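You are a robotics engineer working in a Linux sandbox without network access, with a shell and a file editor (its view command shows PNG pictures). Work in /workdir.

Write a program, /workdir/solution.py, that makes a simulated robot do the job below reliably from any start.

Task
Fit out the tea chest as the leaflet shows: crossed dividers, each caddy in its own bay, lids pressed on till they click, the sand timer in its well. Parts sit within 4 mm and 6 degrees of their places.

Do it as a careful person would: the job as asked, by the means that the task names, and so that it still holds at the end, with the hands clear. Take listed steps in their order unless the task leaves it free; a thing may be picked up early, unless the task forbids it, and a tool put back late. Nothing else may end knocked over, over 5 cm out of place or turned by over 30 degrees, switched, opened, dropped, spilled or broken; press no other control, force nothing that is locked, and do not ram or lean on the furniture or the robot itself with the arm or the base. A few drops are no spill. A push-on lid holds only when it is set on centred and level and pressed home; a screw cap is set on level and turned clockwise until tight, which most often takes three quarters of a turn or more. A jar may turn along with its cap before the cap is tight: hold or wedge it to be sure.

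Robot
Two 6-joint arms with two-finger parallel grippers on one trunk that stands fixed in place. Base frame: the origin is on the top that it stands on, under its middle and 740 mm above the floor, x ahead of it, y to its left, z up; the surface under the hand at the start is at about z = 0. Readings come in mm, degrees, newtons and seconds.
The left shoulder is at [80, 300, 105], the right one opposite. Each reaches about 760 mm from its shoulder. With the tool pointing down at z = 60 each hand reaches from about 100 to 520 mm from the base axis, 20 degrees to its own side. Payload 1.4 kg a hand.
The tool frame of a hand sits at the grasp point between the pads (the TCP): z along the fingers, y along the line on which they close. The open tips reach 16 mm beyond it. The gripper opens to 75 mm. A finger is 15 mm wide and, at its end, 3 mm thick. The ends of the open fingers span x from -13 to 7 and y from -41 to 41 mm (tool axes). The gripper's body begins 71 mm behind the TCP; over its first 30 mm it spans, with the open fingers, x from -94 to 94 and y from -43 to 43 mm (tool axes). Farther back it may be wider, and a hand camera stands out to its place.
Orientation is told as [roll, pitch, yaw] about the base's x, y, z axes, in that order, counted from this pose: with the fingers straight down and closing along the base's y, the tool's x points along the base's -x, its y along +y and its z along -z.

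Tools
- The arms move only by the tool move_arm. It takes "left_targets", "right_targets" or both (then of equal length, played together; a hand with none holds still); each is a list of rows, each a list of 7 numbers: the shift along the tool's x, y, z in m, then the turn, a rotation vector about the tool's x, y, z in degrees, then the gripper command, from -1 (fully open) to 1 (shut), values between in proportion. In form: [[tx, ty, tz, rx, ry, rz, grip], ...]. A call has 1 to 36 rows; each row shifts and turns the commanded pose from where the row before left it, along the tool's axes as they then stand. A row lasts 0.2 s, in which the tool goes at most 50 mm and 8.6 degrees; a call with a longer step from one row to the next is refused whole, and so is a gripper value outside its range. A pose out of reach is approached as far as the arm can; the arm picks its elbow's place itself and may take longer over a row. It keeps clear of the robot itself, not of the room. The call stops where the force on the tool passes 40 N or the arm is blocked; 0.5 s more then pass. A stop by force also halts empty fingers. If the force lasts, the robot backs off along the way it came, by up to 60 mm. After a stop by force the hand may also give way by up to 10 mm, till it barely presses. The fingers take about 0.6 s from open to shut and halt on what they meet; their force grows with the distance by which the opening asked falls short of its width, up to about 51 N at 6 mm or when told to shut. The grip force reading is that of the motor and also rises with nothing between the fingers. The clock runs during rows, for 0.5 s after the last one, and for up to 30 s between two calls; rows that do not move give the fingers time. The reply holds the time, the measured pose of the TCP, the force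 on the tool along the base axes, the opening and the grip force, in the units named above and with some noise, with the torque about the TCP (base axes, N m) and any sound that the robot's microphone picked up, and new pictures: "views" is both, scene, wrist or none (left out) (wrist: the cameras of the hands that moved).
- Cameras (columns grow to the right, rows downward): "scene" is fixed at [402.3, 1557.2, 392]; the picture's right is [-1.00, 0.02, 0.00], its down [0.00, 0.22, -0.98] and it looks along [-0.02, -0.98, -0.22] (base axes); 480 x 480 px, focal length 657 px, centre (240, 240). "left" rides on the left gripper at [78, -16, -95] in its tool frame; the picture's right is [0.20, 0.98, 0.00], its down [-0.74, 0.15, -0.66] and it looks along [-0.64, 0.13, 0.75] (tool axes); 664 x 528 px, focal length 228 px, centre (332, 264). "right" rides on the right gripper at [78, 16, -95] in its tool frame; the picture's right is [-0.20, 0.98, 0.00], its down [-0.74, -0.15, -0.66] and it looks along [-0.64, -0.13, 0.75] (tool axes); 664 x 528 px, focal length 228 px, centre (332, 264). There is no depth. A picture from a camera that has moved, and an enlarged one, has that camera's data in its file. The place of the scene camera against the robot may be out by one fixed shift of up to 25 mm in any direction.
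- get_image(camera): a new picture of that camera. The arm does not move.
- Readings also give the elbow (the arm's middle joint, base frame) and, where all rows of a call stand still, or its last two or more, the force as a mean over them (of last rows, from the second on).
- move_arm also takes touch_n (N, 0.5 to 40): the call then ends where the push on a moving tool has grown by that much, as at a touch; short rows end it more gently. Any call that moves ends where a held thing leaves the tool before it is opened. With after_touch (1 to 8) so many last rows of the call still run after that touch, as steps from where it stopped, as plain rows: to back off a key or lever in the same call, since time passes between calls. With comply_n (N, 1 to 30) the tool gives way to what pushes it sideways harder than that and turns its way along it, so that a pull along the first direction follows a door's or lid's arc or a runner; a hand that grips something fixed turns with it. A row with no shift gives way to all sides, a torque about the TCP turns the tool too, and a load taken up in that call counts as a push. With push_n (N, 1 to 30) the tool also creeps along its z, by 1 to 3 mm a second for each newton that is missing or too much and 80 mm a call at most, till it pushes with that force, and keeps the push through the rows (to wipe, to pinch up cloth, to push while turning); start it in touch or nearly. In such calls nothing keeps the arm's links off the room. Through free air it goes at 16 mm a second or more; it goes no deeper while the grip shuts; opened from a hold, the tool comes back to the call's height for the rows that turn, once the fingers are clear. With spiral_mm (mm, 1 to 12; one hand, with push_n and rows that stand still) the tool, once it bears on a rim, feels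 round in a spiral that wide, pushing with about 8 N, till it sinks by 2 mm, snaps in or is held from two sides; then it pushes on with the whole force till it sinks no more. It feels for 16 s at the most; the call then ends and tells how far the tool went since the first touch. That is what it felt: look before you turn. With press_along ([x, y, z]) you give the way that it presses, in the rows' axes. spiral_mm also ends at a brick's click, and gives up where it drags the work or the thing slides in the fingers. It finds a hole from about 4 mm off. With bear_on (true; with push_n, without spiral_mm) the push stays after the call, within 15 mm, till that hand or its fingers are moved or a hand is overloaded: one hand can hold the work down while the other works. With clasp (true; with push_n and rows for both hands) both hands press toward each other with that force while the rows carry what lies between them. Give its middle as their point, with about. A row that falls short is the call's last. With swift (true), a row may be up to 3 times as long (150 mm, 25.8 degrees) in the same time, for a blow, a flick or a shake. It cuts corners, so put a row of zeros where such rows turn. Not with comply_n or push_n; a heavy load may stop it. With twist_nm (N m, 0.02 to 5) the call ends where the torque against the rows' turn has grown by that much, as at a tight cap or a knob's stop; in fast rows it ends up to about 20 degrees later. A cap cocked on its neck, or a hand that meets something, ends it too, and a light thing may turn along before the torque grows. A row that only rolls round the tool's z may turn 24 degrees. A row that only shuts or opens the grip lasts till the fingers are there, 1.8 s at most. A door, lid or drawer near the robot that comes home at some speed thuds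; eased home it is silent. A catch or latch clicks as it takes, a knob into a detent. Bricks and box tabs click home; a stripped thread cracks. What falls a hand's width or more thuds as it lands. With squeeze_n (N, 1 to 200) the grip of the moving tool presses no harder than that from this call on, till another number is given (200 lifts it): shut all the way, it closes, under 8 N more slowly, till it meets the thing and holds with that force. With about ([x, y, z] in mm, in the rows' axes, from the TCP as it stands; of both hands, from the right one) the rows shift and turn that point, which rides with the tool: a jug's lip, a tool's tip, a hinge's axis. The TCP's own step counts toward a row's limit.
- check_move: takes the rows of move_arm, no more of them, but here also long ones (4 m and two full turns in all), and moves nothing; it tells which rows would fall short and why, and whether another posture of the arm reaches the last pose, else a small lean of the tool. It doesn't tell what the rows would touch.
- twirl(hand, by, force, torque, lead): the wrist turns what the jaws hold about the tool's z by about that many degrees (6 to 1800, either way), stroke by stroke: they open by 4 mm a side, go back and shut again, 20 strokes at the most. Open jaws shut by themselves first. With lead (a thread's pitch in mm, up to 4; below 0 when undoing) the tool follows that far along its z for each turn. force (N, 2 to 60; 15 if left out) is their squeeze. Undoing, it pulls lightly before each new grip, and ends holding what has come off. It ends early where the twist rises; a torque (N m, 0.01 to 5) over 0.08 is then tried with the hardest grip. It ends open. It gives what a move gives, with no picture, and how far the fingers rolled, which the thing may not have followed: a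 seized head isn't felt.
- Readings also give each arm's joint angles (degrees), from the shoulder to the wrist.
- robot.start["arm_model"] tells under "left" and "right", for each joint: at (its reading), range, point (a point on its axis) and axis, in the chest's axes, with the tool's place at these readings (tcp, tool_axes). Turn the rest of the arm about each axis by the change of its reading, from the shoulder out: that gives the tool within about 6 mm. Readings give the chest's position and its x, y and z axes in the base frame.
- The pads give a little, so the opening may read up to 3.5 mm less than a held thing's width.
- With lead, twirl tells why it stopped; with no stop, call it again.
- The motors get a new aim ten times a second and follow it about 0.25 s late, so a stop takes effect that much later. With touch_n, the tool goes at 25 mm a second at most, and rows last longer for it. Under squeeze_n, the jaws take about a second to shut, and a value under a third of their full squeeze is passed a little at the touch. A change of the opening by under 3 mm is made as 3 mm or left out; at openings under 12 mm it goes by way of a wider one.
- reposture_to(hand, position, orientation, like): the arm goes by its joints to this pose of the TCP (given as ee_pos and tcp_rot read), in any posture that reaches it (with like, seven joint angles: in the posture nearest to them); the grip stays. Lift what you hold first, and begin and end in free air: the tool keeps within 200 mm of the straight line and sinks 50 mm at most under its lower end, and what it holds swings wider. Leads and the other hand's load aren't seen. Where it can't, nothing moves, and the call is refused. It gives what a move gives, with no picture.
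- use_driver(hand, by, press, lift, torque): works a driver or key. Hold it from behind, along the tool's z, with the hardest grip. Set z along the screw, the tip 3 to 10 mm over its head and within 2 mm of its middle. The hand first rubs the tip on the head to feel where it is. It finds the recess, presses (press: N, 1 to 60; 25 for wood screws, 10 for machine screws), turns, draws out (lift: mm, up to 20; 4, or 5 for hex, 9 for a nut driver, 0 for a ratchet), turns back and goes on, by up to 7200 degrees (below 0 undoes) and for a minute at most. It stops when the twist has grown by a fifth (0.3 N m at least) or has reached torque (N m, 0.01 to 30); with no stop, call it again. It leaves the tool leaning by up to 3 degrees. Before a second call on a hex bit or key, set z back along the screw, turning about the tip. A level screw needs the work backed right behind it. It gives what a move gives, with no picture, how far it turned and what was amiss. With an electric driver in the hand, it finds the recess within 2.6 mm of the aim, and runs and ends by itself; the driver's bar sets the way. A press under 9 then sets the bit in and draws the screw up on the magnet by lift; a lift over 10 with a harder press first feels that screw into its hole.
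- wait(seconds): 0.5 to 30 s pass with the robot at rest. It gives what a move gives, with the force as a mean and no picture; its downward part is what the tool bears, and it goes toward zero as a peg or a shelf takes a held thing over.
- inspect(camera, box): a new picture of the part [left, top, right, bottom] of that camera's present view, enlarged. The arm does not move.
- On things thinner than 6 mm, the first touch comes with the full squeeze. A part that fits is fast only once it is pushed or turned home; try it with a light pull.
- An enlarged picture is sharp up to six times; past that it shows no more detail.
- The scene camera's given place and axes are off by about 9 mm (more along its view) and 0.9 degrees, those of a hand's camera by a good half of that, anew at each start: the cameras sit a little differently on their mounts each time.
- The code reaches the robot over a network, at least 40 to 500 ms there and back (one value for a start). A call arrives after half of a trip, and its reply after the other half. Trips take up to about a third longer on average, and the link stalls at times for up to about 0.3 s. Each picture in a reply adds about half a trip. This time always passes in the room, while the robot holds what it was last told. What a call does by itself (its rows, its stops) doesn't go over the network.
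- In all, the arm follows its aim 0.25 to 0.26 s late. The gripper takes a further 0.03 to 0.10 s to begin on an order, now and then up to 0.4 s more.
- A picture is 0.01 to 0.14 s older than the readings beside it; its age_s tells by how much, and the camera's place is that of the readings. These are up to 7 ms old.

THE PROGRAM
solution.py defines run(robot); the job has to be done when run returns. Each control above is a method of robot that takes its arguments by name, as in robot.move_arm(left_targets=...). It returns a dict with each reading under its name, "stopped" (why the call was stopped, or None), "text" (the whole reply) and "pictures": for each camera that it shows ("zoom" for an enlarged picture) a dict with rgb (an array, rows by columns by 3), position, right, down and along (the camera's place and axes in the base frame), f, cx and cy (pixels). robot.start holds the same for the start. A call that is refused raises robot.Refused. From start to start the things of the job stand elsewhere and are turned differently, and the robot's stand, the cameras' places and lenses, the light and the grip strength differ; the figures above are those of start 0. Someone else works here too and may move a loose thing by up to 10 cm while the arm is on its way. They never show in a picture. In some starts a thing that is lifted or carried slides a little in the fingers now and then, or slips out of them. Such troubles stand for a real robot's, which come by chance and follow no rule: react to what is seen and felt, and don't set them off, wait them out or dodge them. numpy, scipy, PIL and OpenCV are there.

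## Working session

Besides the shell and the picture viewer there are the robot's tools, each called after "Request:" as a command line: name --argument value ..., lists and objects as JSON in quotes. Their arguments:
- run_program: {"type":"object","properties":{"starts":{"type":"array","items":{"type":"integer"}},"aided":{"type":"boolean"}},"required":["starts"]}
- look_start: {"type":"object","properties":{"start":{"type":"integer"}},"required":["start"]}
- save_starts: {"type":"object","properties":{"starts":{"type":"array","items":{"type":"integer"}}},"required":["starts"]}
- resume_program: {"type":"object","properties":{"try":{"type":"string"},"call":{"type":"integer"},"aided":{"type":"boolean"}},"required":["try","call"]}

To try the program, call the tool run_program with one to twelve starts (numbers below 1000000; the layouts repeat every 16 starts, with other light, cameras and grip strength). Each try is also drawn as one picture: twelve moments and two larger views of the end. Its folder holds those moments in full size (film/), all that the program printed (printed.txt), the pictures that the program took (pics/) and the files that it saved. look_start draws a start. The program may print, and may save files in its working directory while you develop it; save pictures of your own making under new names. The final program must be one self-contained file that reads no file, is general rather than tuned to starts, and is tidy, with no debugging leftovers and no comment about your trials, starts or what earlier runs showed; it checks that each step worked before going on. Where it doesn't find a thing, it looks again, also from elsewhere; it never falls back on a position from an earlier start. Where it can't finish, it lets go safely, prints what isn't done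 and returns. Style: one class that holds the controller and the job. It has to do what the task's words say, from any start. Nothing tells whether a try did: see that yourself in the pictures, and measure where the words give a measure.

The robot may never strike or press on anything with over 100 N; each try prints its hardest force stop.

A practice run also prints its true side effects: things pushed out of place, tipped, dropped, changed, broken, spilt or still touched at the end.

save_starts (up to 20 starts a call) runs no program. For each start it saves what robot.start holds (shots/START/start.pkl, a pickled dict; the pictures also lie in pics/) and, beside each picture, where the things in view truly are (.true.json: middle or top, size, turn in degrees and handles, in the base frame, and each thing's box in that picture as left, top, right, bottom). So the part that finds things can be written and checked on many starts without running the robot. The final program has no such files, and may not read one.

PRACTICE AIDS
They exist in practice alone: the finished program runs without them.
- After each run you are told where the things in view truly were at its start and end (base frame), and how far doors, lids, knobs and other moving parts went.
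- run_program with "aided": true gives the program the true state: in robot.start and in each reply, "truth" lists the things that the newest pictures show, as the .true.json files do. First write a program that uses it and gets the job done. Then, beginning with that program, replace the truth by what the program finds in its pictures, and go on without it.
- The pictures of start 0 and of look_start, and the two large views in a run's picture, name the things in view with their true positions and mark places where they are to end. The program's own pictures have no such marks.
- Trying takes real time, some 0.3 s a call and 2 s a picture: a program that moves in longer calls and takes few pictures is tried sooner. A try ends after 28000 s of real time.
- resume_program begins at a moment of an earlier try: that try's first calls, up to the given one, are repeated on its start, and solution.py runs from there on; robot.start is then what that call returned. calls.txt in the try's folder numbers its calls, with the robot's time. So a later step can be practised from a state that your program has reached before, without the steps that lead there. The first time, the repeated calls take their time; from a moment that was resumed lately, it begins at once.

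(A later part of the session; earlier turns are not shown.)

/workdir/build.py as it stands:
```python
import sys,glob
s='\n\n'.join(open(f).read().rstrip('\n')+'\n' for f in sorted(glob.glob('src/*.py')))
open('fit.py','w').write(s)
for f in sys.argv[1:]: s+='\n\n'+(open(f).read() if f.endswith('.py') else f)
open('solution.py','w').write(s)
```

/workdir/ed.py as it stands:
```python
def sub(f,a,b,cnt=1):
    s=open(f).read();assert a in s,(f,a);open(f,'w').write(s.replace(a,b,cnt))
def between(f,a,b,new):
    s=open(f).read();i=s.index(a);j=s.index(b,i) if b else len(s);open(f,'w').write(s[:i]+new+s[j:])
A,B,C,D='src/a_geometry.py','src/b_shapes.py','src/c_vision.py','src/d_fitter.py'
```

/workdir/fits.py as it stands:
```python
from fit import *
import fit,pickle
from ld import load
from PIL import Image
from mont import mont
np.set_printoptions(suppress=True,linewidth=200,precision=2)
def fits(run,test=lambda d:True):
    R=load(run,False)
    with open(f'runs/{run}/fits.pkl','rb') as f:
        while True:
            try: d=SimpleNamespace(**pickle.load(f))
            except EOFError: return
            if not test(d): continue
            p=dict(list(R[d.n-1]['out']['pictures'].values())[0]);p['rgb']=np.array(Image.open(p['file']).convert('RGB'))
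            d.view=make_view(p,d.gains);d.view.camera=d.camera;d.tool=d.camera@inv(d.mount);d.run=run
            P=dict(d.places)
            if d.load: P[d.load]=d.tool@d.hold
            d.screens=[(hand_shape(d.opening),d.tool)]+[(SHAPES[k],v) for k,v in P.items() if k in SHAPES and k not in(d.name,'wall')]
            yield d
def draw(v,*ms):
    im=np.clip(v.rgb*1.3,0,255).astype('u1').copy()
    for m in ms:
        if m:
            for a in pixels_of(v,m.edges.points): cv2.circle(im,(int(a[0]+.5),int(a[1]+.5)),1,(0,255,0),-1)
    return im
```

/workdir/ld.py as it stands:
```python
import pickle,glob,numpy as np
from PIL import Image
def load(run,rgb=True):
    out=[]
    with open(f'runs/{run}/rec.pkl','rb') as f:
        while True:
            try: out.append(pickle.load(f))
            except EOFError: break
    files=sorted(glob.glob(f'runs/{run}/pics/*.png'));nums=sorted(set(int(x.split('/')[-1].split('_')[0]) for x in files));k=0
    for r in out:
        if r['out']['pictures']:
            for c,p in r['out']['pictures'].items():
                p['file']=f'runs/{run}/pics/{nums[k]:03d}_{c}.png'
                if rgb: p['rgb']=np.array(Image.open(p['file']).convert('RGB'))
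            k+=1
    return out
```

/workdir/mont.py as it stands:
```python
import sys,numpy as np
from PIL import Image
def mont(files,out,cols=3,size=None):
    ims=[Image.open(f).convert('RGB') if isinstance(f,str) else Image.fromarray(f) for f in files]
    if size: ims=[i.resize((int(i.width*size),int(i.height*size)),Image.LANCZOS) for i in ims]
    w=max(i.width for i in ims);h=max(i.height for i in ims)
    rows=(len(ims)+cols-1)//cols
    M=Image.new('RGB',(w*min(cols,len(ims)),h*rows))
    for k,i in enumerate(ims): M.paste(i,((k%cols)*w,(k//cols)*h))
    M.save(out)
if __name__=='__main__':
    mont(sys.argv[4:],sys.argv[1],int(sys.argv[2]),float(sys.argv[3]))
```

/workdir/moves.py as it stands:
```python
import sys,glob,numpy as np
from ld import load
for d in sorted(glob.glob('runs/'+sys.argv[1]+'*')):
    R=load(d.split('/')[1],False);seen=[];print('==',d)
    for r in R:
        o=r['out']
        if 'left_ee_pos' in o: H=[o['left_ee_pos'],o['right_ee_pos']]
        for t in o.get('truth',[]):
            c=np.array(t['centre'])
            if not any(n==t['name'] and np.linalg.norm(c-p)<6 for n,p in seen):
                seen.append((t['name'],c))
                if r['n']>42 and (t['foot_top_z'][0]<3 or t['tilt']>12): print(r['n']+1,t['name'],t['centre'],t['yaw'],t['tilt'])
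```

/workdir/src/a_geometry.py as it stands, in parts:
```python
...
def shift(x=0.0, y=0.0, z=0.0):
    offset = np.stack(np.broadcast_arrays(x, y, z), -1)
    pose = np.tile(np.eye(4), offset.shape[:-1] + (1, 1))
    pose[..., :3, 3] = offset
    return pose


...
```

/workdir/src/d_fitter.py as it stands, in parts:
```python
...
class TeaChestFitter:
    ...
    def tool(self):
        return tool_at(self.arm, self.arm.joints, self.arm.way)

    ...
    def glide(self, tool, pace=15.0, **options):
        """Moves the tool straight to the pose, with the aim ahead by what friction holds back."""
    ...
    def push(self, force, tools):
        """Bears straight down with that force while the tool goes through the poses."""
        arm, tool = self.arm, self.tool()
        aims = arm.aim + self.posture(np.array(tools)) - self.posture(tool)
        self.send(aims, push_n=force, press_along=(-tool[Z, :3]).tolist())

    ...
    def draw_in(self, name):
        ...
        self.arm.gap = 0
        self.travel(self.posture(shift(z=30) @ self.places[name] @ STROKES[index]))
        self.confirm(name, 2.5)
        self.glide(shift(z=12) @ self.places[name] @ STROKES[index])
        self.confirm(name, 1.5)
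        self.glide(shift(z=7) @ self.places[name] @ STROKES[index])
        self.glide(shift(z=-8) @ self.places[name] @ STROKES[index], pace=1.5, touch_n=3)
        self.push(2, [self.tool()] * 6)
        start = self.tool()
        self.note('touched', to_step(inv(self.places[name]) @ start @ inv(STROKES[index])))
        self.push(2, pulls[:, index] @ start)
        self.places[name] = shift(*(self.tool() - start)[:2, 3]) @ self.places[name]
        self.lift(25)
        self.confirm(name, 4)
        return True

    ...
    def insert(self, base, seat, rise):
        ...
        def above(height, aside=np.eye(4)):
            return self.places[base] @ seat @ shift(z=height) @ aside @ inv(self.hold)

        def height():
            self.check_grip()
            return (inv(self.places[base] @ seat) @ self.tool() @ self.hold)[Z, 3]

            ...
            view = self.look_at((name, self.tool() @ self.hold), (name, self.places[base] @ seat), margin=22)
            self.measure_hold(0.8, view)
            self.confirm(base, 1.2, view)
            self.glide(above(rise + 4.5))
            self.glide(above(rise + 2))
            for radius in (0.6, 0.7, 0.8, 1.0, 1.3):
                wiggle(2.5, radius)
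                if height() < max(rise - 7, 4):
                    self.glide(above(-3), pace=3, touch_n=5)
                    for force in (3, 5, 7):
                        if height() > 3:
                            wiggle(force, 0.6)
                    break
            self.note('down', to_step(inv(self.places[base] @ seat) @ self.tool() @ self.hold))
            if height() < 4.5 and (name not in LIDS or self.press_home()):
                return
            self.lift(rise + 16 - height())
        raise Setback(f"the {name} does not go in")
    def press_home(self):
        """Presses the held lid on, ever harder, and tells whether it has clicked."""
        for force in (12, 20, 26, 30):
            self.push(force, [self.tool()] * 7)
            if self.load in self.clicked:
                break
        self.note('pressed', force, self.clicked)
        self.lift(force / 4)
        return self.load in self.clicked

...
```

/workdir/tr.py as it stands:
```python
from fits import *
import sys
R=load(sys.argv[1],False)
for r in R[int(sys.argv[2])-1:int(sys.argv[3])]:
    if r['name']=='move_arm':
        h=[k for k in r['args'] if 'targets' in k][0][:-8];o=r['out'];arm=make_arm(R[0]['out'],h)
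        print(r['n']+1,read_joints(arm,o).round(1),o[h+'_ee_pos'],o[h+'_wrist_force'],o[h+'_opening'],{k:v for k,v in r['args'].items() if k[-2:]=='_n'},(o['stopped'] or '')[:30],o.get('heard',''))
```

```bash
cd /workdir && ./rng 024_start1 310 337 | grep -v ' fit '; python tr.py 024_start1 326 336
```

```text
[318] closed 14.50 [-2.32 0.84 -0.06 0. -0.51 0.03]
[328] wiggle 2.50 [ 1.43 0.24 1.07 -0.02 -0.24 0.39]
[329] down [ 5.09 0.41 0.61 0.12 -1.61 0.09]
[331] REPLY None {'heard': 'snap'}
[331] pressed 20 {'lid 4', 'lid 2', 'lid 1'}
[335] draw lid 3 74.01 0.93 122.00 [ 9.62 59.3 62.56 -1.05 -3.02 82.47]
326 [-27.6 -21.9 126.8  44.4   1.8  -1.9] [292.4, 186.0, 116.5] [-0.5, 0.0, -0.2] 14.5 {}  
327 [-28.  -21.9 127.2  43.7   2.2  -1.3] [292.7, 184.5, 114.8] [1.0, -0.4, 0.1] 14.5 {}  
328 [-28.  -21.9 128.9  41.8   2.3  -1.1] [293.6, 184.5, 107.8] [-3.7, 2.2, 8.3] 14.5 {'push_n': 2.5}  
329 [-28.  -22.5 129.8  40.    2.3  -1.5] [296.4, 183.2, 107.6] [-3.2, 0.3, 10.0] 14.5 {'touch_n': 5}  
330 [-28.  -22.3 129.9  39.2   2.3  -1.8] [299.2, 182.2, 107.8] [-2.6, 1.6, 12.6] 14.5 {'push_n': 12}  
331 [-27.8 -22.5 131.4  37.2   2.5  -2.1] [300.8, 183.0, 102.8] [-6.8, 2.6, 22.1] 14.7 {'push_n': 20}  snap
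332 [-28.1 -22.6 130.8  37.7   2.7  -2. ] [300.9, 181.8, 106.1] [-4.1, 2.1, 11.0] 14.7 {}  
333 [-27.8 -22.4 130.7  37.8   2.4  -2. ] [301.4, 182.3, 105.6] [-1.6, 0.9, 8.6] 28.6 {}  
334 [-27.9 -24.1 125.3  47.7   2.2  -2.1] [285.3, 189.7, 129.0] [-0.2, -1.2, -0.9] 28.8 {}  
336 [10.2 44.4 62.  16.4 -2.6 81. ] [711.9, 365.2, 147.1] [-3.2, -0.8, 0.5] 28.8 {}  
```

```bash
cd /workdir && cat > press.py <<'E'
import sys,glob,numpy as np
from ld import load
from scipy.spatial.transform import Rotation as Ro
for d in sorted(glob.glob('runs/'+sys.argv[1]+'*')):
    R=[r for r in load(d.split('/')[1],False) if r['name']=='move_arm'];out=[]
    for i,r in enumerate(R):
        if r['out'].get('heard')=='snap':
            a='left' if 'left_targets' in r['args'] else 'right'
            j=max(k for k in range(i+1) if R[k]['args'].get('push_n')==2.5)
            p0,p1=[np.array(R[k]['out'][a+'_ee_pos']) for k in (j,i)]
            t=np.degrees(np.arccos(Ro.from_euler('xyz',r['out'][a+'_tcp_rot'],degrees=True).as_matrix()[2,2]))
            F=r['out'][a+'_wrist_force']
            out.append(f"t{t:.0f} F{r['args'].get('push_n')} d{np.linalg.norm((p1-p0)[:2]):.1f} l{np.hypot(*F[:2]):.0f}")
    print(d[5:],' | '.join(out))
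E
python press.py 024
```

```text
024_start1 t16 F20 d0.4 l1 | t16 F12 d0.9 l2 | t34 F20 d7.4 l7 | t16 F12 d1.0 l1
024_start2 t19 F12 d0.6 l3 | t28 F12 d2.5 l4 | t13 F20 d0.7 l2 | t12 F12 d0.3 l3
024_start3 t15 F12 d1.6 l3 | t23 F12 d0.3 l3 | t32 FNone d2.1 l0 | t17 F20 d0.9 l2
024_start4 t20 F26 d0.8 l3 | t19 F12 d1.0 l3 | t19 F20 d0.4 l3 | t19 F20 d0.2 l2
024_start5 t18 F20 d1.4 l2 | t34 F20 d4.2 l10 | t18 F20 d0.4 l3 | t18 F20 d0.7 l1
024_start7 t14 F20 d0.6 l0 | t21 F20 d1.1 l4 | t21 F12 d1.5 l1 | t20 F12 d1.0 l4
```

```bash
cd /workdir && python - <<'E'
from ed import *
sub(D,'''        for force in (12, 20, 26, 30):
            self.push(force, [self.tool()] * 7)
''','''        start = self.tool()
        for force in range(6, 31, 4):
            self.push(force, [shift(z=(self.tool() - start)[Z, 3]) @ start] * 6)
''')
sub(D,'''                    self.glide(above(-3), pace=3, touch_n=5)
''','''                    if height() > 4:
                        self.glide(above(-3), pace=3, touch_n=5)
''')
E
python build.py dev.py
```

```text
(no output)
```

Request:
run_program --starts '[9,10,11,12,13,14]' --aided true

```text
start 9: the program ran to its end; ended at 755 s after 474 calls; force stops 0; side effects: none; picture: runs/025_start9/film.png
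truly, at the start (base frame, mm): tea chest middle [261.0, 338.0, 26.0], turned -60.0 degrees; pale divider middle [454.0, 265.0, 30.0], turned -39.0 degrees; dark divider middle [421.0, 224.0, 30.0], turned -39.0 degrees; tea caddy middle [149.0, 174.0, 37.0], turned -89.0 degrees; tea caddy middle [382.0, 77.0, 37.0], turned -4.0 degrees; tea caddy middle [134.0, 65.0, 37.0], turned 116.0 degrees; sand timer middle [286.0, 101.0, 39.0], turned 20.0 degrees; caddy lid middle [510.0, 371.0, 14.0], turned 31.0 degrees; caddy lid middle [420.0, 440.0, 14.0], turned -81.0 degrees; caddy lid middle [639.0, 591.0, 14.0], turned -117.0 degrees; caddy lid middle [700.0, 402.0, 14.0], turned 76.0 degrees; divider stand middle [437.0, 244.0, 10.0], turned -129.0 degrees; leaflet middle [507.0, -40.0, 133.0], turned -139.0 degrees
truly, at the end (base frame, mm): tea chest middle [262.0, 338.0, 26.0], turned -60.0 degrees; pale divider middle [250.0, 358.0, 31.0], turned -60.0 degrees; dark divider middle [250.0, 357.0, 31.0], turned 30.0 degrees; tea caddy middle [260.0, 396.0, 46.0], turned -61.0 degrees; tea caddy middle [289.0, 348.0, 46.0], turned -60.0 degrees; tea caddy middle [209.0, 368.0, 46.0], turned -59.0 degrees; tea caddy middle [239.0, 316.0, 46.0], turned -59.0 degrees; sand timer middle [294.0, 280.0, 48.0], turned 40.0 degrees; caddy lid middle [289.0, 348.0, 90.0], turned 36.0 degrees; caddy lid middle [260.0, 396.0, 90.0], turned -44.0 degrees; caddy lid middle [239.0, 316.0, 90.0], turned -146.0 degrees; caddy lid middle [209.0, 368.0, 90.0], turned 71.0 degrees; divider stand middle [438.0, 244.0, 10.0], turned -129.0 degrees; leaflet middle [507.0, -40.0, 133.0], turned -139.0 degrees

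start 10: the program ran to its end; ended at 1014 s after 579 calls; force stops 0; side effects: none; picture: runs/025_start10/film.png
truly, at the start (base frame, mm): tea chest middle [272.0, -340.0, 26.0], turned 105.0 degrees; pale divider middle [203.0, -53.0, 30.0], turned 31.0 degrees; dark divider middle [230.0, -98.0, 30.0], turned 31.0 degrees; tea caddy middle [444.0, -237.0, 37.0], turned -126.0 degrees; tea caddy middle [357.0, -110.0, 37.0], turned 136.0 degrees; tea caddy middle [391.0, -496.0, 37.0], turned -83.0 degrees; tea caddy middle [522.0, -403.0, 37.0], turned 20.0 degrees; sand timer middle [483.0, -181.0, 39.0], turned 156.0 degrees; caddy lid middle [80.0, -92.0, 14.0], turned 16.0 degrees; caddy lid middle [245.0, 110.0, 14.0], turned 105.0 degrees; caddy lid middle [-1.0, 156.0, 14.0], turned 153.0 degrees; caddy lid middle [316.0, -11.0, 14.0], turned -59.0 degrees; leaflet middle [622.0, -73.0, 133.0], turned -43.0 degrees; divider stand middle [216.0, -75.0, 10.0], turned -59.0 degrees
truly, at the end (base frame, mm): tea chest middle [201.0, -424.0, 26.0], turned 175.0 degrees; pale divider middle [224.0, -425.0, 31.0], turned -5.0 degrees; dark divider middle [223.0, -426.0, 31.0], turned -95.0 degrees; tea caddy middle [249.0, -456.0, 46.0], turned 175.0 degrees; tea caddy middle [191.0, -452.0, 46.0], turned 174.0 degrees; tea caddy middle [255.0, -398.0, 46.0], turned 174.0 degrees; tea caddy middle [197.0, -394.0, 46.0], turned 174.0 degrees; sand timer middle [134.0, -417.0, 48.0], turned 88.0 degrees; caddy lid middle [249.0, -456.0, 90.0], turned -104.0 degrees; caddy lid middle [255.0, -398.0, 90.0], turned 20.0 degrees; caddy lid middle [197.0, -394.0, 90.0], turned -40.0 degrees; caddy lid middle [191.0, -452.0, 90.0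], turned -156.0 degrees; divider stand middle [216.0, -76.0, 10.0], turned -60.0 degrees

start 11: the program ran to its end; ended at 964 s after 667 calls; force stops 0; side effects: none; picture: runs/025_start11/film.png
truly, at the start (base frame, mm): tea chest middle [378.0, 146.0, 26.0], turned -41.0 degrees; pale divider middle [408.0, 411.0, 30.0], turned -29.0 degrees; dark divider middle [383.0, 365.0, 30.0], turned -29.0 degrees; tea caddy middle [329.0, -18.0, 37.0], turned 42.0 degrees; tea caddy middle [241.0, 55.0, 37.0], turned 33.0 degrees; tea caddy middle [257.0, 303.0, 37.0], turned 86.0 degrees; tea caddy middle [159.0, -7.0, 37.0], turned -75.0 degrees; sand timer middle [119.0, 166.0, 39.0], turned -125.0 degrees; caddy lid middle [778.0, 351.0, 14.0], turned -19.0 degrees; caddy lid middle [567.0, 313.0, 14.0], turned 87.0 degrees; caddy lid middle [592.0, 578.0, 14.0], turned 123.0 degrees; caddy lid middle [672.0, 515.0, 14.0], turned 39.0 degrees; divider stand middle [396.0, 388.0, 10.0], turned -119.0 degrees; leaflet middle [538.0, -46.0, 133.0], turned -135.0 degrees
truly, at the end (base frame, mm): tea chest middle [378.0, 146.0, 26.0], turned -42.0 degrees; pale divider middle [362.0, 160.0, 31.0], turned -42.0 degrees; dark divider middle [361.0, 161.0, 31.0], turned 49.0 degrees; tea caddy middle [358.0, 202.0, 46.0], turned -41.0 degrees; tea caddy middle [402.0, 162.0, 46.0], turned -42.0 degrees; tea caddy middle [321.0, 158.0, 46.0], turned -44.0 degrees; tea caddy middle [364.0, 117.0, 46.0], turned -43.0 degrees; sand timer middle [427.0, 101.0, 48.0], turned -131.0 degrees; caddy lid middle [402.0, 162.0, 90.0], turned -30.0 degrees; caddy lid middle [358.0, 202.0, 90.0], turned 75.0 degrees; caddy lid middle [321.0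, 158.0, 90.0], turned 108.0 degrees; caddy lid middle [364.0, 117.0, 90.0], turned -20.0 degrees; divider stand middle [396.0, 388.0, 10.0], turned -119.0 degrees; leaflet middle [538.0, -46.0, 133.0], turned -135.0 degrees

start 12: the program ran to its end; ended at 675 s after 451 calls; force stops 0; side effects: none; picture: runs/025_start12/film.png
truly, at the start (base frame, mm): tea chest middle [365.0, -134.0, 26.0], turned 87.0 degrees; pale divider middle [236.0, 44.0, 30.0], turned 41.0 degrees; dark divider middle [270.0, 6.0, 30.0], turned 41.0 degrees; tea caddy middle [514.0, -248.0, 37.0], turned -13.0 degrees; tea caddy middle [586.0, -436.0, 37.0], turned -115.0 degrees; tea caddy middle [342.0, -433.0, 37.0], turned 99.0 degrees; tea caddy middle [629.0, -267.0, 37.0], turned 57.0 degrees; sand timer middle [468.0, -360.0, 39.0], turned -147.0 degrees; caddy lid middle [285.0, 145.0, 14.0], turned 140.0 degrees; caddy lid middle [86.0, 102.0, 14.0], turned -69.0 degrees; caddy lid middle [-14.0, 141.0, 14.0], turned -2.0 degrees; caddy lid middle [32.0, -149.0, 14.0], turned 36.0 degrees; divider stand middle [253.0, 25.0, 10.0], turned -49.0 degrees; leaflet middle [638.0, -36.0, 133.0], turned -47.0 degrees
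truly, at the end (base frame, mm): tea chest middle [365.0, -134.0, 26.0], turned 87.0 degrees; pale divider middle [363.0, -157.0, 31.0], turned 87.0 degrees; dark divider middle [363.0, -157.0, 31.0], turned -3.0 degrees; tea caddy middle [332.0, -184.0, 46.0], turned 87.0 degrees; tea caddy middle [335.0, -126.0, 46.0], turned 86.0 degrees; tea caddy middle [391.0, -189.0, 46.0], turned 88.0 degrees; tea caddy middle [396.0, -129.0, 46.0], turned 86.0 degrees; sand timer middle [368.0, -67.0, 48.0], turned -112.0 degrees; caddy lid middle [335.0, -126.0, 90.0], turned 104.0 degrees; caddy lid middle [391.0, -189.0, 90.0], turned -144.0 degrees; caddy lid middle [396.0, -129.0, 90.0], turned -62.0 degrees; caddy lid middle [332.0, -184.0, 90.0], turned -7.0 degrees; divider stand middle [253.0, 25.0, 10.0], turned -48.0 degrees

start 13: the program ran to its end; ended at 702 s after 433 calls; force stops 0; side effects: none; picture: runs/025_start13/film.png
truly, at the start (base frame, mm): tea chest middle [350.0, -206.0, 26.0], turned 178.0 degrees; pale divider middle [315.0, -5.0, 30.0], turned 4.0 degrees; dark divider middle [318.0, -56.0, 30.0], turned 4.0 degrees; tea caddy middle [214.0, -494.0, 37.0], turned 49.0 degrees; tea caddy middle [339.0, -488.0, 37.0], turned 75.0 degrees; tea caddy middle [300.0, -344.0, 37.0], turned 172.0 degrees; tea caddy middle [545.0, -589.0, 37.0], turned 6.0 degrees; sand timer middle [428.0, -416.0, 39.0], turned -26.0 degrees; caddy lid middle [220.0, 159.0, 14.0], turned -90.0 degrees; caddy lid middle [327.0, 169.0, 14.0], turned 3.0 degrees; caddy lid middle [494.0, -68.0, 14.0], turned -147.0 degrees; caddy lid middle [170.0, -40.0, 14.0], turned -148.0 degrees; leaflet middle [660.0, -312.0, 133.0], turned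 -93.0 degrees; divider stand middle [316.0, -30.0, 10.0], turned -86.0 degrees
truly, at the end (base frame, mm): tea chest middle [350.0, -206.0, 26.0], turned 178.0 degrees; pale divider middle [372.0, -207.0, 31.0], turned -2.0 degrees; dark divider middle [372.0, -207.0, 31.0], turned 88.0 degrees; tea caddy middle [399.0, -238.0, 46.0], turned 180.0 degrees; tea caddy middle [341.0, -233.0, 46.0], turned -179.0 degrees; tea caddy middle [405.0, -178.0, 46.0], turned 176.0 degrees; tea caddy middle [344.0, -177.0, 46.0], turned 178.0 degrees; sand timer middle [282.0, -204.0, 48.0], turned 18.0 degrees; caddy lid middle [405.0, -178.0, 90.0], turned -136.0 degrees; caddy lid middle [344.0, -177.0, 90.0], turned -24.0 degrees; caddy lid middle [341.0, -233.0, 90.0], turned -159.0 degrees; caddy lid middle [399.0, -238.0, 90.0], turned 157.0 degrees; divider stand middle [316.0, -30.0, 10.0], turned -86.0 degrees

start 14: the program ran to its end; ended at 801 s after 518 calls; force stops 0; side effects: none; picture: runs/025_start14/film.png
truly, at the start (base frame, mm): tea chest middle [298.0, 200.0, 26.0], turned -42.0 degrees; pale divider middle [565.0, 281.0, 30.0], turned -53.0 degrees; dark divider middle [523.0, 250.0, 30.0], turned -53.0 degrees; tea caddy middle [162.0, -193.0, 37.0], turned -131.0 degrees; tea caddy middle [97.0, 69.0, 37.0], turned 137.0 degrees; tea caddy middle [363.0, 26.0, 37.0], turned 120.0 degrees; tea caddy middle [166.0, -36.0, 37.0], turned 32.0 degrees; sand timer middle [333.0, -48.0, 39.0], turned -172.0 degrees; caddy lid middle [756.0, 216.0, 14.0], turned 35.0 degrees; caddy lid middle [659.0, 454.0, 14.0], turned 60.0 degrees; caddy lid middle [536.0, 409.0, 14.0], turned -156.0 degrees; caddy lid middle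 [386.0, 364.0, 14.0], turned -85.0 degrees; divider stand middle [544.0, 265.0, 10.0], turned -143.0 degrees; leaflet middle [601.0, -19.0, 133.0], turned -130.0 degrees
truly, at the end (base frame, mm): tea chest middle [298.0, 199.0, 26.0], turned -42.0 degrees; pale divider middle [282.0, 214.0, 31.0], turned -42.0 degrees; dark divider middle [282.0, 215.0, 31.0], turned 48.0 degrees; tea caddy middle [279.0, 256.0, 46.0], turned -42.0 degrees; tea caddy middle [322.0, 217.0, 46.0], turned -41.0 degrees; tea caddy middle [240.0, 212.0, 46.0], turned -40.0 degrees; tea caddy middle [283.0, 174.0, 46.0], turned -42.0 degrees; sand timer middle [348.0, 154.0, 48.0], turned -149.0 degrees; caddy lid middle [240.0, 212.0, 90.0], turned -11.0 degrees; caddy lid middle [283.0, 174.0, 90.0], turned 11.0 degrees; caddy lid middle [322.0, 217.0, 90.0], turned -179.0 degrees; caddy lid middle [279.0, 256.0, 90.0], turned -109.0 degrees; divider stand middle [545.0, 266.0, 10.0], turned -143.0 degrees
```

```bash
cd /workdir && ./lg 025; python press.py 025; python moves.py 025_start10
```

```text
== runs/025_start10
[105 25s] TROUBLE Missing('the chest is not where it was')
[108 26s] REPLY None {'the right upper arm leant on something, up to 6 N': ''}
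[542 50s] TROUBLE Setback('the sand timer does not go in')
[543 52s] rest [ 400.1 -460.1] 5.15
[580 53s] END 11 1013.90
== runs/025_start11
[317 42s] rest [460.1 500. ] 4.55
[318 42s] REPLY stopped in row 15 (left hand): the held thing left the tool; the commanded pose is now the measured one {'heard': 'thud'}
[319 42s] TROUBLE Missing('the lid 3 is not where it was')
[374 48s] rest [460.1 500. ] 8.56
[441 53s] rest [480.1 280. ] 6.08
[551 57s] TROUBLE Setback('the sand timer does not go in')
[552 60s] rest [300.1   0. ] 3.48
[631 63s] TROUBLE Setback('the sand timer does not go in')
[632 65s] rest [300.1   0. ] 3.52
[668 67s] END 11 963.60
== runs/025_start12
[54 27s] REPLY None {'right hand out of reach, approached as far as the arm can': "row 2 (row 2: the arm would meet the robot's body; short by 10.0 mm and 4.0 degrees)"}
[56 27s] REPLY None {'right hand out of reach, approached as far as the arm can': "row 2 (row 2: the arm would meet the robot's body; short by 12.0 mm and 1.0 degrees)"}
[58 29s] REPLY None {'right hand out of reach, approached as far as the arm can': "row 3 (row 3: the arm would meet the robot's body; short by 31.0 mm and 5.0 degrees)"}
[60 29s] REPLY None {'right hand out of reach, approached as far as the arm can': "row 6 (row 6: the arm would meet the robot's body; short by 8.0 mm and 2.0 degrees)"}
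[62 30s] REPLY None {'right hand out of reach, approached as far as the arm can': "row 2 (row 2: the arm would meet the robot's body; short by 26.0 mm and 6.0 degrees)"}
[210 42s] rest [ 380.  -420.1] 9.49
[385 52s] TROUBLE Missing('the lid 4 is not where it was')
[386 52s] REPLY None {'right hand out of reach, approached as far as the arm can': "row 13 (row 13: the arm would meet the robot's body; short by 2.0 mm and 3.0 degrees)"
[452 57s] END 11 675.20
== runs/025_start13
[332 42s] REPLY stopped in row 14 (right hand): the held thing left the tool; the commanded pose is now the measured one {'heard': 'thud'}
[333 42s] TROUBLE Missing('the lid 4 is not where it was')
[434 48s] END 11 701.80
== runs/025_start14
[42 11s] REPLY None {'left hand out of reach, approached as far as the arm can': "row 13 (row 13: the arm would meet the robot's body; short by 14.0 mm and 5.0 degrees)"}
[230 35s] TROUBLE Missing('the red caddy is not where it was')
[348 44s] rest [460.  360.1] 4.51
[417 50s] rest [440.  360.1] 5.37
[519 55s] END 11 800.50
== runs/025_start9
[332 39s] rest [480.1 460.1] 7.95
[385 43s] rest [500.1 400.1] 8.55
[440 46s] TROUBLE Setback('the sand timer is not seen in the fingers')
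[441 48s] rest [360.1  80.1] 2.32
[442 48s] REPLY stopped in row 4 (left hand): the held thing left the tool; the commanded pose is now the measured one {}
[443 48s] TROUBLE Missing('the sand timer is not where it was')
[475 50s] END 11 754.70
025_start10 t16 F14 d0.7 l2 | t15 F18 d0.1 l1 | t16 F14 d0.4 l0 | t31 F10 d0.6 l3
025_start11 t16 F22 d0.9 l2 | t24 F22 d1.6 l5 | t16 F14 d0.4 l2 | t17 F18 d2.0 l1
025_start12 t23 F22 d1.9 l2 | t29 F14 d0.9 l3 | t15 F14 d0.6 l1 | t22 F18 d0.6 l2
025_start13 t15 F22 d1.6 l2 | t14 F10 d0.4 l2 | t30 F18 d1.1 l5 | t22 F14 d0.8 l3
025_start14 t20 F22 d1.7 l2 | t19 F22 d0.4 l3 | t19 F22 d0.3 l2 | t19 F22 d0.8 l2
025_start9 t11 F22 d0.5 l2 | t10 F14 d1.4 l1 | t11 F14 d0.3 l2 | t11 F18 d0.6 l2
== runs/025_start10
106 tea chest [313.0, -345.0, 221.0] -82.0 31
106 pale divider [298.0, -315.0, 237.0] 97.0 34
108 tea chest [201.0, -423.0, 26.0] 175.0 0
108 pale divider [210.0, -367.0, 191.0] 4.0 13
110 pale divider [247.0, -301.0, 226.0] -71.0 20
547 sand timer [399.0, -456.0, 39.0] 114.0 2
```

```bash
cd /workdir && ./rng 025_start10 76 106 | cut -c1-120; python tr.py 025_start10 84 106
```

```text
[76] fit chest q0.94 c0.83 sh0.63 [-0. 0.5 0.8 0. -0. -0.1]
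[77] fit pale divider q0.96 c0.67 sh0.65 [-0. -0. -0.1 -0. 0. 0.1]
[79] fit pale divider q0.95 c0.67 sh0.65 [ 0. 0. 0. 0. 0. -0.]
[79] fit chest q0.92 c0.81 sh0.62 [-0.2 0.1 -0.6 0.1 0.2 -0.1]
[82] wiggle 2.50 [ 0.79 -0.76 43.2 -0.07 -0.15 -0.28]
[83] wiggle 2.50 [ 1.04 0.17 42.92 0.09 -0.17 -0.15]
[84] wiggle 2.50 [ 0.35 0.47 42.44 -0.14 -0.29 -0. ]
[85] wiggle 2.50 [ 0.3 0.75 42.02 0.18 -0.1 -0.16]
[86] wiggle 2.50 [-0.12 0.23 41.89 0.14 0.16 -0.03]
[86] down [-0.12 0.23 41.89 0.14 0.16 -0.03]
[88] fit pale divider q0.94 c0.69 sh0.66 [-0.1 -0. -0.3 0.1 -2.2 0.1]
[90] fit pale divider q0.96 c0.70 sh0.66 [ 0. -0. -0. -0. 0. 0.]
[90] fit chest q0.92 c0.83 sh0.61 [-0.3 -0.4 -0.3 0.2 0.2 0. ]
[93] wiggle 2.50 [-0.46 1.75 41.74 0.2 0.04 -0.26]
[94] wiggle 2.50 [-0. 0.69 40.07 0.14 0.15 -0.54]
[95] wiggle 2.50 [ 0.03 0.76 38.26 0.27 0.08 -0.12]
[96] wiggle 2.50 [ 0.74 0.12 34.48 0.21 0.01 0.17]
[98] wiggle 3 [ 0.15 0.53 23.89 0.14 -0.15 0.33]
[99] wiggle 5 [ 0.81 -0.19 22.91 0.11 -0.12 0.03]
[100] wiggle 7 [ 0.24 -0.01 22.96 -0.1 -0.03 0.09]
[100] down [ 0.24 -0.01 22.96 -0.1 -0.03 0.09]
[102] fit pale divider q0.90 c0.63 sh0.64 [ 0. -0. -0.4 -0.1 2.9 -0. ]
[104] fit pale divider q0.90 c0.63 sh0.64 [-0. 0. -0.1 0. -0. -0. ]
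[104] fit chest q0.41 c0.01 sh0.61 [-0.7 0.1 -0.2 0.2 -0.2 0.1]
[105] fit chest q0.46 c0.13 sh0.62 [-3.4 7.1 4.5 0.1 0.2 -2.4]
[105] TROUBLE Missing('the chest is not where it was')
84 [-19.  -10.4 122.1  59.4 -12.8 -53. ] [280.2, -378.7, 84.9] [0.0, -0.2, 1.4] 5.1 {'push_n': 2.5}  
85 [-19.3 -10.5 122.4  59.2 -12.4 -53. ] [280.0, -378.3, 84.0] [-1.0, 0.1, 3.1] 5.1 {'push_n': 2.5}  
86 [-19.4 -10.4 122.4  59.2 -12.2 -52.8] [279.7, -378.1, 83.9] [-0.7, 0.8, 2.7] 5.1 {'push_n': 2.5}  
87 [-19.4 -11.  119.2  62.7 -12.1 -52.7] [280.0, -378.3, 99.6] [0.1, -0.8, -1.2] 5.1 {}  
89 [-20.6  -9.2 119.2  62.4 -10.6 -51.3] [279.7, -379.4, 93.1] [0.2, 0.7, 0.9] 5.1 {}  
91 [-20.5  -9.3 120.3  61.1 -10.5 -51.4] [280.1, -378.9, 88.4] [1.7, -0.7, 1.2] 5.1 {}  
92 [-20.8  -9.7 120.9  60.6 -10.3 -51.4] [279.4, -379.1, 87.4] [1.4, 0.1, -0.6] 5.1 {}  
93 [-20.4  -9.1 121.4  59.8 -10.3 -52.1] [281.5, -377.8, 83.4] [-1.4, 0.6, 1.3] 5.1 {'push_n': 2.5}  
94 [-20.8  -9.1 121.7  59.5 -10.3 -52. ] [280.4, -378.9, 81.6] [-0.8, -0.5, 1.4] 5.1 {'push_n': 2.5}  
95 [-20.8  -9.1 122.2  58.9 -10.3 -51.6] [280.5, -379.0, 79.8] [0.6, -0.4, 0.7] 5.1 {'push_n': 2.5}  
96 [-20.8  -9.  123.   57.9 -10.3 -51.3] [280.1, -379.6, 75.9] [-0.5, -0.1, 1.1] 5.1 {'push_n': 2.5}  
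97 [-20.8  -8.4 124.5  56.  -10.4 -51.3] [280.3, -379.5, 67.0] [-2.4, 1.9, -1.5] 5.1 {'touch_n': 5} stopped in row 5 (right hand): 
98 [-20.5  -8.6 125.   55.4 -10.6 -51.4] [280.3, -379.0, 65.5] [-1.0, -1.0, 1.7] 5.1 {'push_n': 3}  
99 [-20.8  -8.6 125.2  55.2 -10.6 -51.4] [279.8, -379.9, 64.6] [-1.2, 2.7, 5.9] 5.1 {'push_n': 5}  
100 [-20.6  -8.3 125.1  55.4 -10.6 -51.5] [280.0, -379.3, 64.6] [0.8, 1.8, 6.5] 5.1 {'push_n': 7}  
101 [-20.5  -9.2 118.5  62.8 -11.4 -51.6] [280.8, -381.7, 96.2] [-0.2, 0.9, -8.4] 5.1 {}  
103 [-18.5 -11.2 121.3  60.6 -13.7 -53.3] [279.3, -378.8, 91.4] [-0.3, -1.0, -5.8] 5.1 {}  
106 [ 21.4 -23.4 102.   80.9 -13.4  88.2] [295.6, -295.2, 242.9] [0.5, 0.6, -7.4] 5.1 {}  
```

```bash
cd /workdir && python - <<'E'
from ld import load
R=load('025_start10',False)
for r in R[70:106]:
    for t in r['out'].get('truth',[]):
        if t['name'] in('tea chest','pale divider'): print(r['n']+1,t['name'],t['centre'],t['yaw'],t['tilt'],t['foot_top_z'])
E
python mont.py v/a.png 2 0.75 runs/025_start10/o0090.jpg runs/025_start10/o0102.jpg;  for d in runs/02[45]*; do echo -n "${d:5} "; awk '/plan .* divider/{p=1;printf "| "} /label/{exit} p&&/wiggle/{gsub(/[][]/," ");printf "%.0f ",$7}' $d/log.txt; echo; done
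```

```text
71 tea chest [272.0, -340.0, 26.0] 105.0 0 [0.0, 52.0]
71 pale divider [203.0, -53.0, 30.0] 31.0 0 [8.0, 51.0]
72 tea chest [272.0, -340.0, 26.0] 105.0 0 [0.0, 52.0]
72 pale divider [203.0, -53.0, 30.0] 31.0 0 [8.0, 51.0]
73 tea chest [272.0, -340.0, 26.0] 105.0 0 [0.0, 52.0]
73 pale divider [203.0, -53.0, 45.0] 31.0 0 [23.0, 67.0]
74 tea chest [272.0, -340.0, 26.0] 105.0 0 [0.0, 52.0]
74 pale divider [203.0, -53.0, 45.0] 31.0 0 [24.0, 67.0]
75 tea chest [272.0, -340.0, 26.0] 105.0 0 [0.0, 52.0]
75 pale divider [275.0, -360.0, 89.0] -75.0 1 [67.0, 112.0]
76 tea chest [272.0, -340.0, 26.0] 105.0 0 [0.0, 52.0]
76 pale divider [276.0, -361.0, 89.0] -75.0 1 [67.0, 111.0]
77 tea chest [272.0, -340.0, 26.0] 105.0 0 [0.0, 52.0]
77 pale divider [276.0, -361.0, 89.0] -75.0 1 [67.0, 111.0]
78 tea chest [272.0, -340.0, 26.0] 105.0 0 [0.0, 52.0]
78 pale divider [276.0, -361.0, 81.0] -75.0 1 [59.0, 103.0]
79 tea chest [272.0, -340.0, 26.0] 105.0 0 [0.0, 52.0]
79 pale divider [277.0, -361.0, 81.0] -75.0 1 [59.0, 103.0]
80 tea chest [272.0, -340.0, 26.0] 105.0 0 [0.0, 52.0]
80 pale divider [277.0, -361.0, 78.0] -75.0 1 [55.0, 100.0]
81 tea chest [272.0, -340.0, 26.0] 105.0 0 [0.0, 52.0]
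81 pale divider [276.0, -362.0, 75.0] -75.0 0 [53.0, 96.0]
82 tea chest [272.0, -340.0, 26.0] 105.0 0 [0.0, 52.0]
82 pale divider [276.0, -363.0, 73.0] -75.0 0 [51.0, 94.0]
83 tea chest [272.0, -340.0, 26.0] 105.0 0 [0.0, 52.0]
83 pale divider [276.0, -363.0, 73.0] -75.0 0 [51.0, 94.0]
84 tea chest [272.0, -340.0, 26.0] 105.0 0 [0.0, 52.0]
84 pale divider [277.0, -363.0, 73.0] -75.0 0 [51.0, 94.0]
85 tea chest [272.0, -340.0, 26.0] 105.0 0 [-1.0, 52.0]
85 pale divider [277.0, -363.0, 72.0] -76.0 1 [49.0, 94.0]
86 tea chest [272.0, -340.0, 26.0] 105.0 0 [0.0, 52.0]
86 pale divider [276.0, -362.0, 71.0] -76.0 1 [48.0, 94.0]
87 tea chest [272.0, -340.0, 26.0] 105.0 0 [0.0, 52.0]
87 pale divider [277.0, -363.0, 87.0] -75.0 2 [63.0, 110.0]
88 tea chest [272.0, -340.0, 26.0] 105.0 0 [0.0, 52.0]
88 pale divider [277.0, -362.0, 86.0] -75.0 2 [63.0, 110.0]
89 tea chest [272.0, -340.0, 26.0] 105.0 0 [0.0, 52.0]
89 pale divider [276.0, -362.0, 81.0] -75.0 1 [59.0, 103.0]
90 tea chest [272.0, -340.0, 26.0] 105.0 0 [0.0, 52.0]
90 pale divider [277.0, -362.0, 81.0] -75.0 1 [59.0, 103.0]
91 tea chest [272.0, -340.0, 26.0] 105.0 0 [0.0, 52.0]
91 pale divider [276.0, -362.0, 76.0] -75.0 0 [54.0, 98.0]
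92 tea chest [272.0, -340.0, 26.0] 105.0 0 [0.0, 52.0]
92 pale divider [276.0, -362.0, 75.0] -75.0 0 [53.0, 97.0]
93 tea chest [272.0, -340.0, 26.0] 105.0 0 [0.0, 52.0]
93 pale divider [278.0, -362.0, 72.0] -76.0 2 [49.0, 95.0]
94 tea chest [272.0, -340.0, 26.0] 105.0 0 [0.0, 52.0]
94 pale divider [278.0, -362.0, 71.0] -76.0 3 [46.0, 95.0]
95 tea chest [272.0, -340.0, 26.0] 105.0 0 [0.0, 52.0]
95 pale divider [277.0, -362.0, 69.0] -75.0 4 [44.0, 94.0]
96 tea chest [271.0, -340.0, 26.0] 105.0 0 [0.0, 52.0]
96 pale divider [277.0, -362.0, 65.0] -75.0 4 [40.0, 90.0]
97 tea chest [271.0, -340.0, 26.0] 105.0 0 [0.0, 52.0]
97 pale divider [277.0, -362.0, 56.0] -75.0 4 [31.0, 81.0]
98 tea chest [271.0, -340.0, 26.0] 105.0 0 [0.0, 52.0]
98 pale divider [277.0, -362.0, 55.0] -75.0 3 [30.0, 80.0]
99 tea chest [271.0, -340.0, 26.0] 105.0 0 [0.0, 52.0]
99 pale divider [277.0, -362.0, 54.0] -75.0 3 [29.0, 79.0]
100 tea chest [271.0, -340.0, 26.0] 105.0 0 [0.0, 52.0]
100 pale divider [277.0, -362.0, 54.0] -75.0 3 [29.0, 79.0]
101 tea chest [271.0, -343.0, 56.0] 105.0 1 [28.0, 84.0]
101 pale divider [277.0, -365.0, 84.0] -75.0 3 [60.0, 108.0]
102 tea chest [271.0, -343.0, 56.0] 105.0 1 [28.0, 84.0]
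102 pale divider [277.0, -365.0, 84.0] -75.0 3 [60.0, 108.0]
103 tea chest [270.0, -343.0, 49.0] 105.0 3 [17.0, 81.0]
103 pale divider [276.0, -364.0, 79.0] -75.0 0 [57.0, 101.0]
104 tea chest [271.0, -343.0, 49.0] 105.0 4 [17.0, 81.0]
104 pale divider [276.0, -364.0, 79.0] -75.0 0 [57.0, 101.0]
105 tea chest [271.0, -343.0, 49.0] 105.0 4 [17.0, 81.0]
105 pale divider [276.0, -364.0, 79.0] -75.0 0 [57.0, 101.0]
106 tea chest [313.0, -345.0, 221.0] -82.0 31 [139.0, 303.0]
106 pale divider [298.0, -315.0, 237.0] 97.0 34 [192.0, 282.0]
024_start1 | 41 36 | 42 38 32 
024_start2 | 37 28 | 38 33 
024_start3 | 41 36 28 10 9 8 38 31 | 42 43 42 43 43 43 42 43 43 42 43 42 41 37 30 3 0 
024_start4 | 37 32 | 38 31 
024_start5 | 42 34 | 43 43 42 36 27 
024_start7 | 45 41 42 41 42 39 28 | 41 40 30 
025_start10 | 43 43 42 42 42 42 40 38 34 24 23 23 8 1 | 39 32 | 43 43 43 42 43 41 36 32 20 18 17 43 41 37 32 5 4 1 
025_start11 | 43 40 35 23 22 21 38 31 | 40 34 
025_start12 | 38 29 | 37 30 
025_start13 | 38 28 | 38 28 
025_start14 | 39 30 | 41 37 31 
025_start9 | 41 36 32 | 43 38 34 
```

View /workdir/v/a.png

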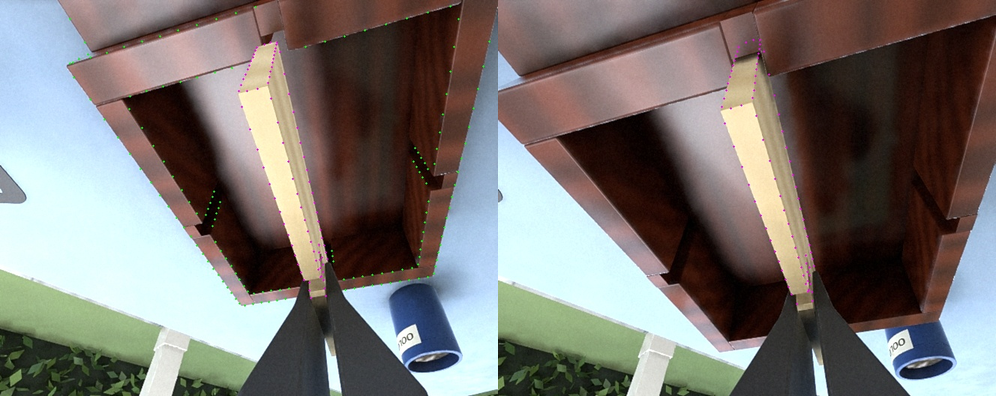

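```bash
cd /workdir && cat > th.py <<'E'
import sys
from ld import load
R=load(sys.argv[1],False);last={}
for r in R[int(sys.argv[2])-1:int(sys.argv[3])]:
    for t in r['out'].get('truth',[]):
        v=(t['centre'],t['yaw'],t['tilt'])
        if any(k in t['name'] for k in sys.argv[4:]) and v not in last.setdefault(t['name'],[]): last[t['name']].append(v);print(r['n']+1,t['name'][-5:],*map(int,t['centre']),int(t['yaw']),t['tilt'],end=' | ')
print()
E
./rng 025_start11 484 520 | cut -c1-100; python th.py 025_start11 490 560 timer chest;  for d in runs/02[45]*; do echo -n "${d:5} "; awk '/plan sand/{p=1;printf "| t%s ",$NF} p&&/wiggle/{gsub(/[][]/," ");printf "%.0f ",$7}' $d/log.txt; echo; done
```

```text
[484] fit sand timer q0.92 c0.60 sh1.00 [ 0.4 0.7 -1.1 0.2 -0.2 0. ]
[486] fit sand timer q0.99 c0.59 sh1.00 [-0.1 0.4 0. 0.3 -0.3 -0. ]
[488] fit sand timer q0.99 c0.58 sh1.00 [ 0.2 -0.5 -0.3 0.3 -0.3 -0. ]
[490] fit sand timer q0.98 c0.62 sh1.00 [ 0.2 0.2 -0.1 0.3 -0.3 -0. ]
[492] closed 27.40 [ 0.07 -0.08 0.03 -0.15 0.14 0.11]
[494] fit sand timer q0.94 c0.45 sh0.71 [-0.1 -0. -0. 0.4 -0.6 -0.1]
[496] fit chest q0.92 c0.97 sh0.23 [ 0.1 -1.7 -0.7 -0.2 0.2 -0.2]
[497] fit sand timer q0.82 c0.68 sh0.71 [-1.8 0.5 2.3 -0.7 -2.7 0.1]
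[499] fit sand timer q0.83 c0.66 sh0.71 [-0.1 0.1 0.1 -0.1 0.1 0. ]
[499] fit chest q0.95 c0.97 sh0.20 [-0. 0.3 -0.3 -0.2 0.3 0.1]
[502] wiggle 2.50 [-0.28 -0.22 22.81 -0.25 0. -0.18]
[503] wiggle 2.50 [ 1.99 -0.69 22.48 0.11 -0.3 -0.07]
[504] wiggle 2.50 [ 0.69 1.17 21.8 0.14 -0.18 0.04]
[505] wiggle 2.50 [ 0.62 0.91 22.02 0.12 -0.17 -0.05]
[506] wiggle 2.50 [ 0.17 -1.23 21.21 -0.12 0.35 0.12]
[506] down [ 0.17 -1.23 21.21 -0.12 0.35 0.12]
[508] fit sand timer q0.81 c0.66 sh0.71 [-0.3 0.1 -0.1 0.5 0. -0.1]
[510] fit sand timer q0.81 c0.65 sh0.71 [-0. 0.1 0. -0.1 0. 0. ]
[510] fit chest q0.94 c0.95 sh0.19 [-0.4 0.2 -0. -0.2 0.3 0.1]
[513] wiggle 2.50 [ 0.45 1.38 21.67 0.55 -0.42 -0.08]
[514] wiggle 2.50 [ 1.95 2.4 21.2 0.59 -0.43 -0.1 ]
[515] wiggle 2.50 [ 0.9 0.57 21.98 0.05 0.14 -0.02]
[516] wiggle 2.50 [-1.18 0.33 20.6 0.13 0.12 -0.48]
[517] wiggle 2.50 [ 0.08 0.29 21.55 0.13 -0.03 -0.35]
[517] down [ 0.08 0.29 21.55 0.13 -0.03 -0.35]
[519] fit sand timer q0.78 c0.61 sh0.71 [-0.8 0.1 -0.7 -0.6 2.3 0.1]
490 chest 378 146 26 -41 0 | 490 timer 119 166 39 -125 0 | 493 timer 119 167 54 -125 0 | 495 timer 428 104 88 -129 1 | 498 timer 426 102 83 -129 3 | 499 timer 425 102 83 -129 3 | 500 timer 424 102 79 -130 3 | 501 timer 425 100 79 -130 3 | 502 timer 424 101 72 -130 3 | 503 timer 425 100 72 -129 3 | 506 timer 424 101 72 -129 3 | 507 timer 424 101 88 -129 4 | 509 timer 424 101 82 -129 3 | 511 timer 424 102 79 -129 3 | 512 timer 424 102 77 -129 3 | 513 timer 425 102 72 -129 3 | 514 timer 426 101 72 -129 3 | 515 timer 425 102 72 -129 5 | 516 timer 423 103 72 -129 5 | 517 timer 423 103 73 -129 5 | 518 timer 423 104 90 -129 6 | 520 chest 378 146 25 -41 0 | 520 timer 421 104 88 -129 6 | 522 timer 423 102 77 -129 7 | 523 timer 423 102 77 -129 6 | 524 chest 378 145 26 -41 0 | 524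 timer 423 102 72 -129 6 | 525 timer 423 102 73 -129 6 | 526 chest 378 146 26 -42 0 | 526 timer 423 103 73 -129 6 | 528 timer 422 103 72 -129 5 | 529 timer 422 103 86 -129 5 | 531 timer 421 103 82 -129 3 | 533 timer 421 104 80 -129 3 | 534 timer 422 104 77 -129 3 | 535 timer 423 103 72 -129 2 | 536 timer 424 103 72 -129 3 | 537 timer 424 102 72 -129 3 | 538 timer 425 102 72 -129 4 | 540 timer 423 103 87 -129 5 | 542 timer 422 103 81 -129 3 | 544 timer 422 102 79 -129 2 | 545 timer 423 102 76 -129 2 | 546 timer 423 101 73 -129 2 | 547 timer 425 100 72 -129 2 | 548 timer 424 100 73 -129 2 | 549 timer 424 101 73 -129 2 | 550 timer 423 101 73 -129 3 | 551 timer 422 102 90 -129 3 | 552 timer 421 102 90 -129 3 | 553 timer 290 5 59 -149 3 | 555 timer 293 5 48 -148 2 | 556 timer 293 6 40 -148 2 | 557 timer 291 7 39 -148 0 | 
024_start1 | t15 20 13 
024_start2 | t15 18 
024_start3 | t15 19 12 
024_start4 | t15 19 12 
024_start5 | t37 10 
024_start7 | t15 21 12 
025_start10 | t15 24 23 23 22 22 23 22 22 22 22 23 22 22 22 21 23 22 22 22 21 22 22 21 21 22 | t8 25 21 17 
025_start11 | t15 23 22 22 22 21 22 21 22 21 22 22 23 23 22 21 23 23 23 22 21 22 22 22 22 22 | t15 23 22 23 22 22 22 22 21 22 22 24 22 22 22 21 22 23 22 22 22 22 22 22 22 21 | t8 22 17 
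025_start12 | t15 20 11 
025_start13 | t15 22 16 3 3 3 
025_start14 | t15 22 22 22 22 22 22 22 20 21 21 23 23 23 23 23 20 9 
025_start9 | t15 | t22 18 
```

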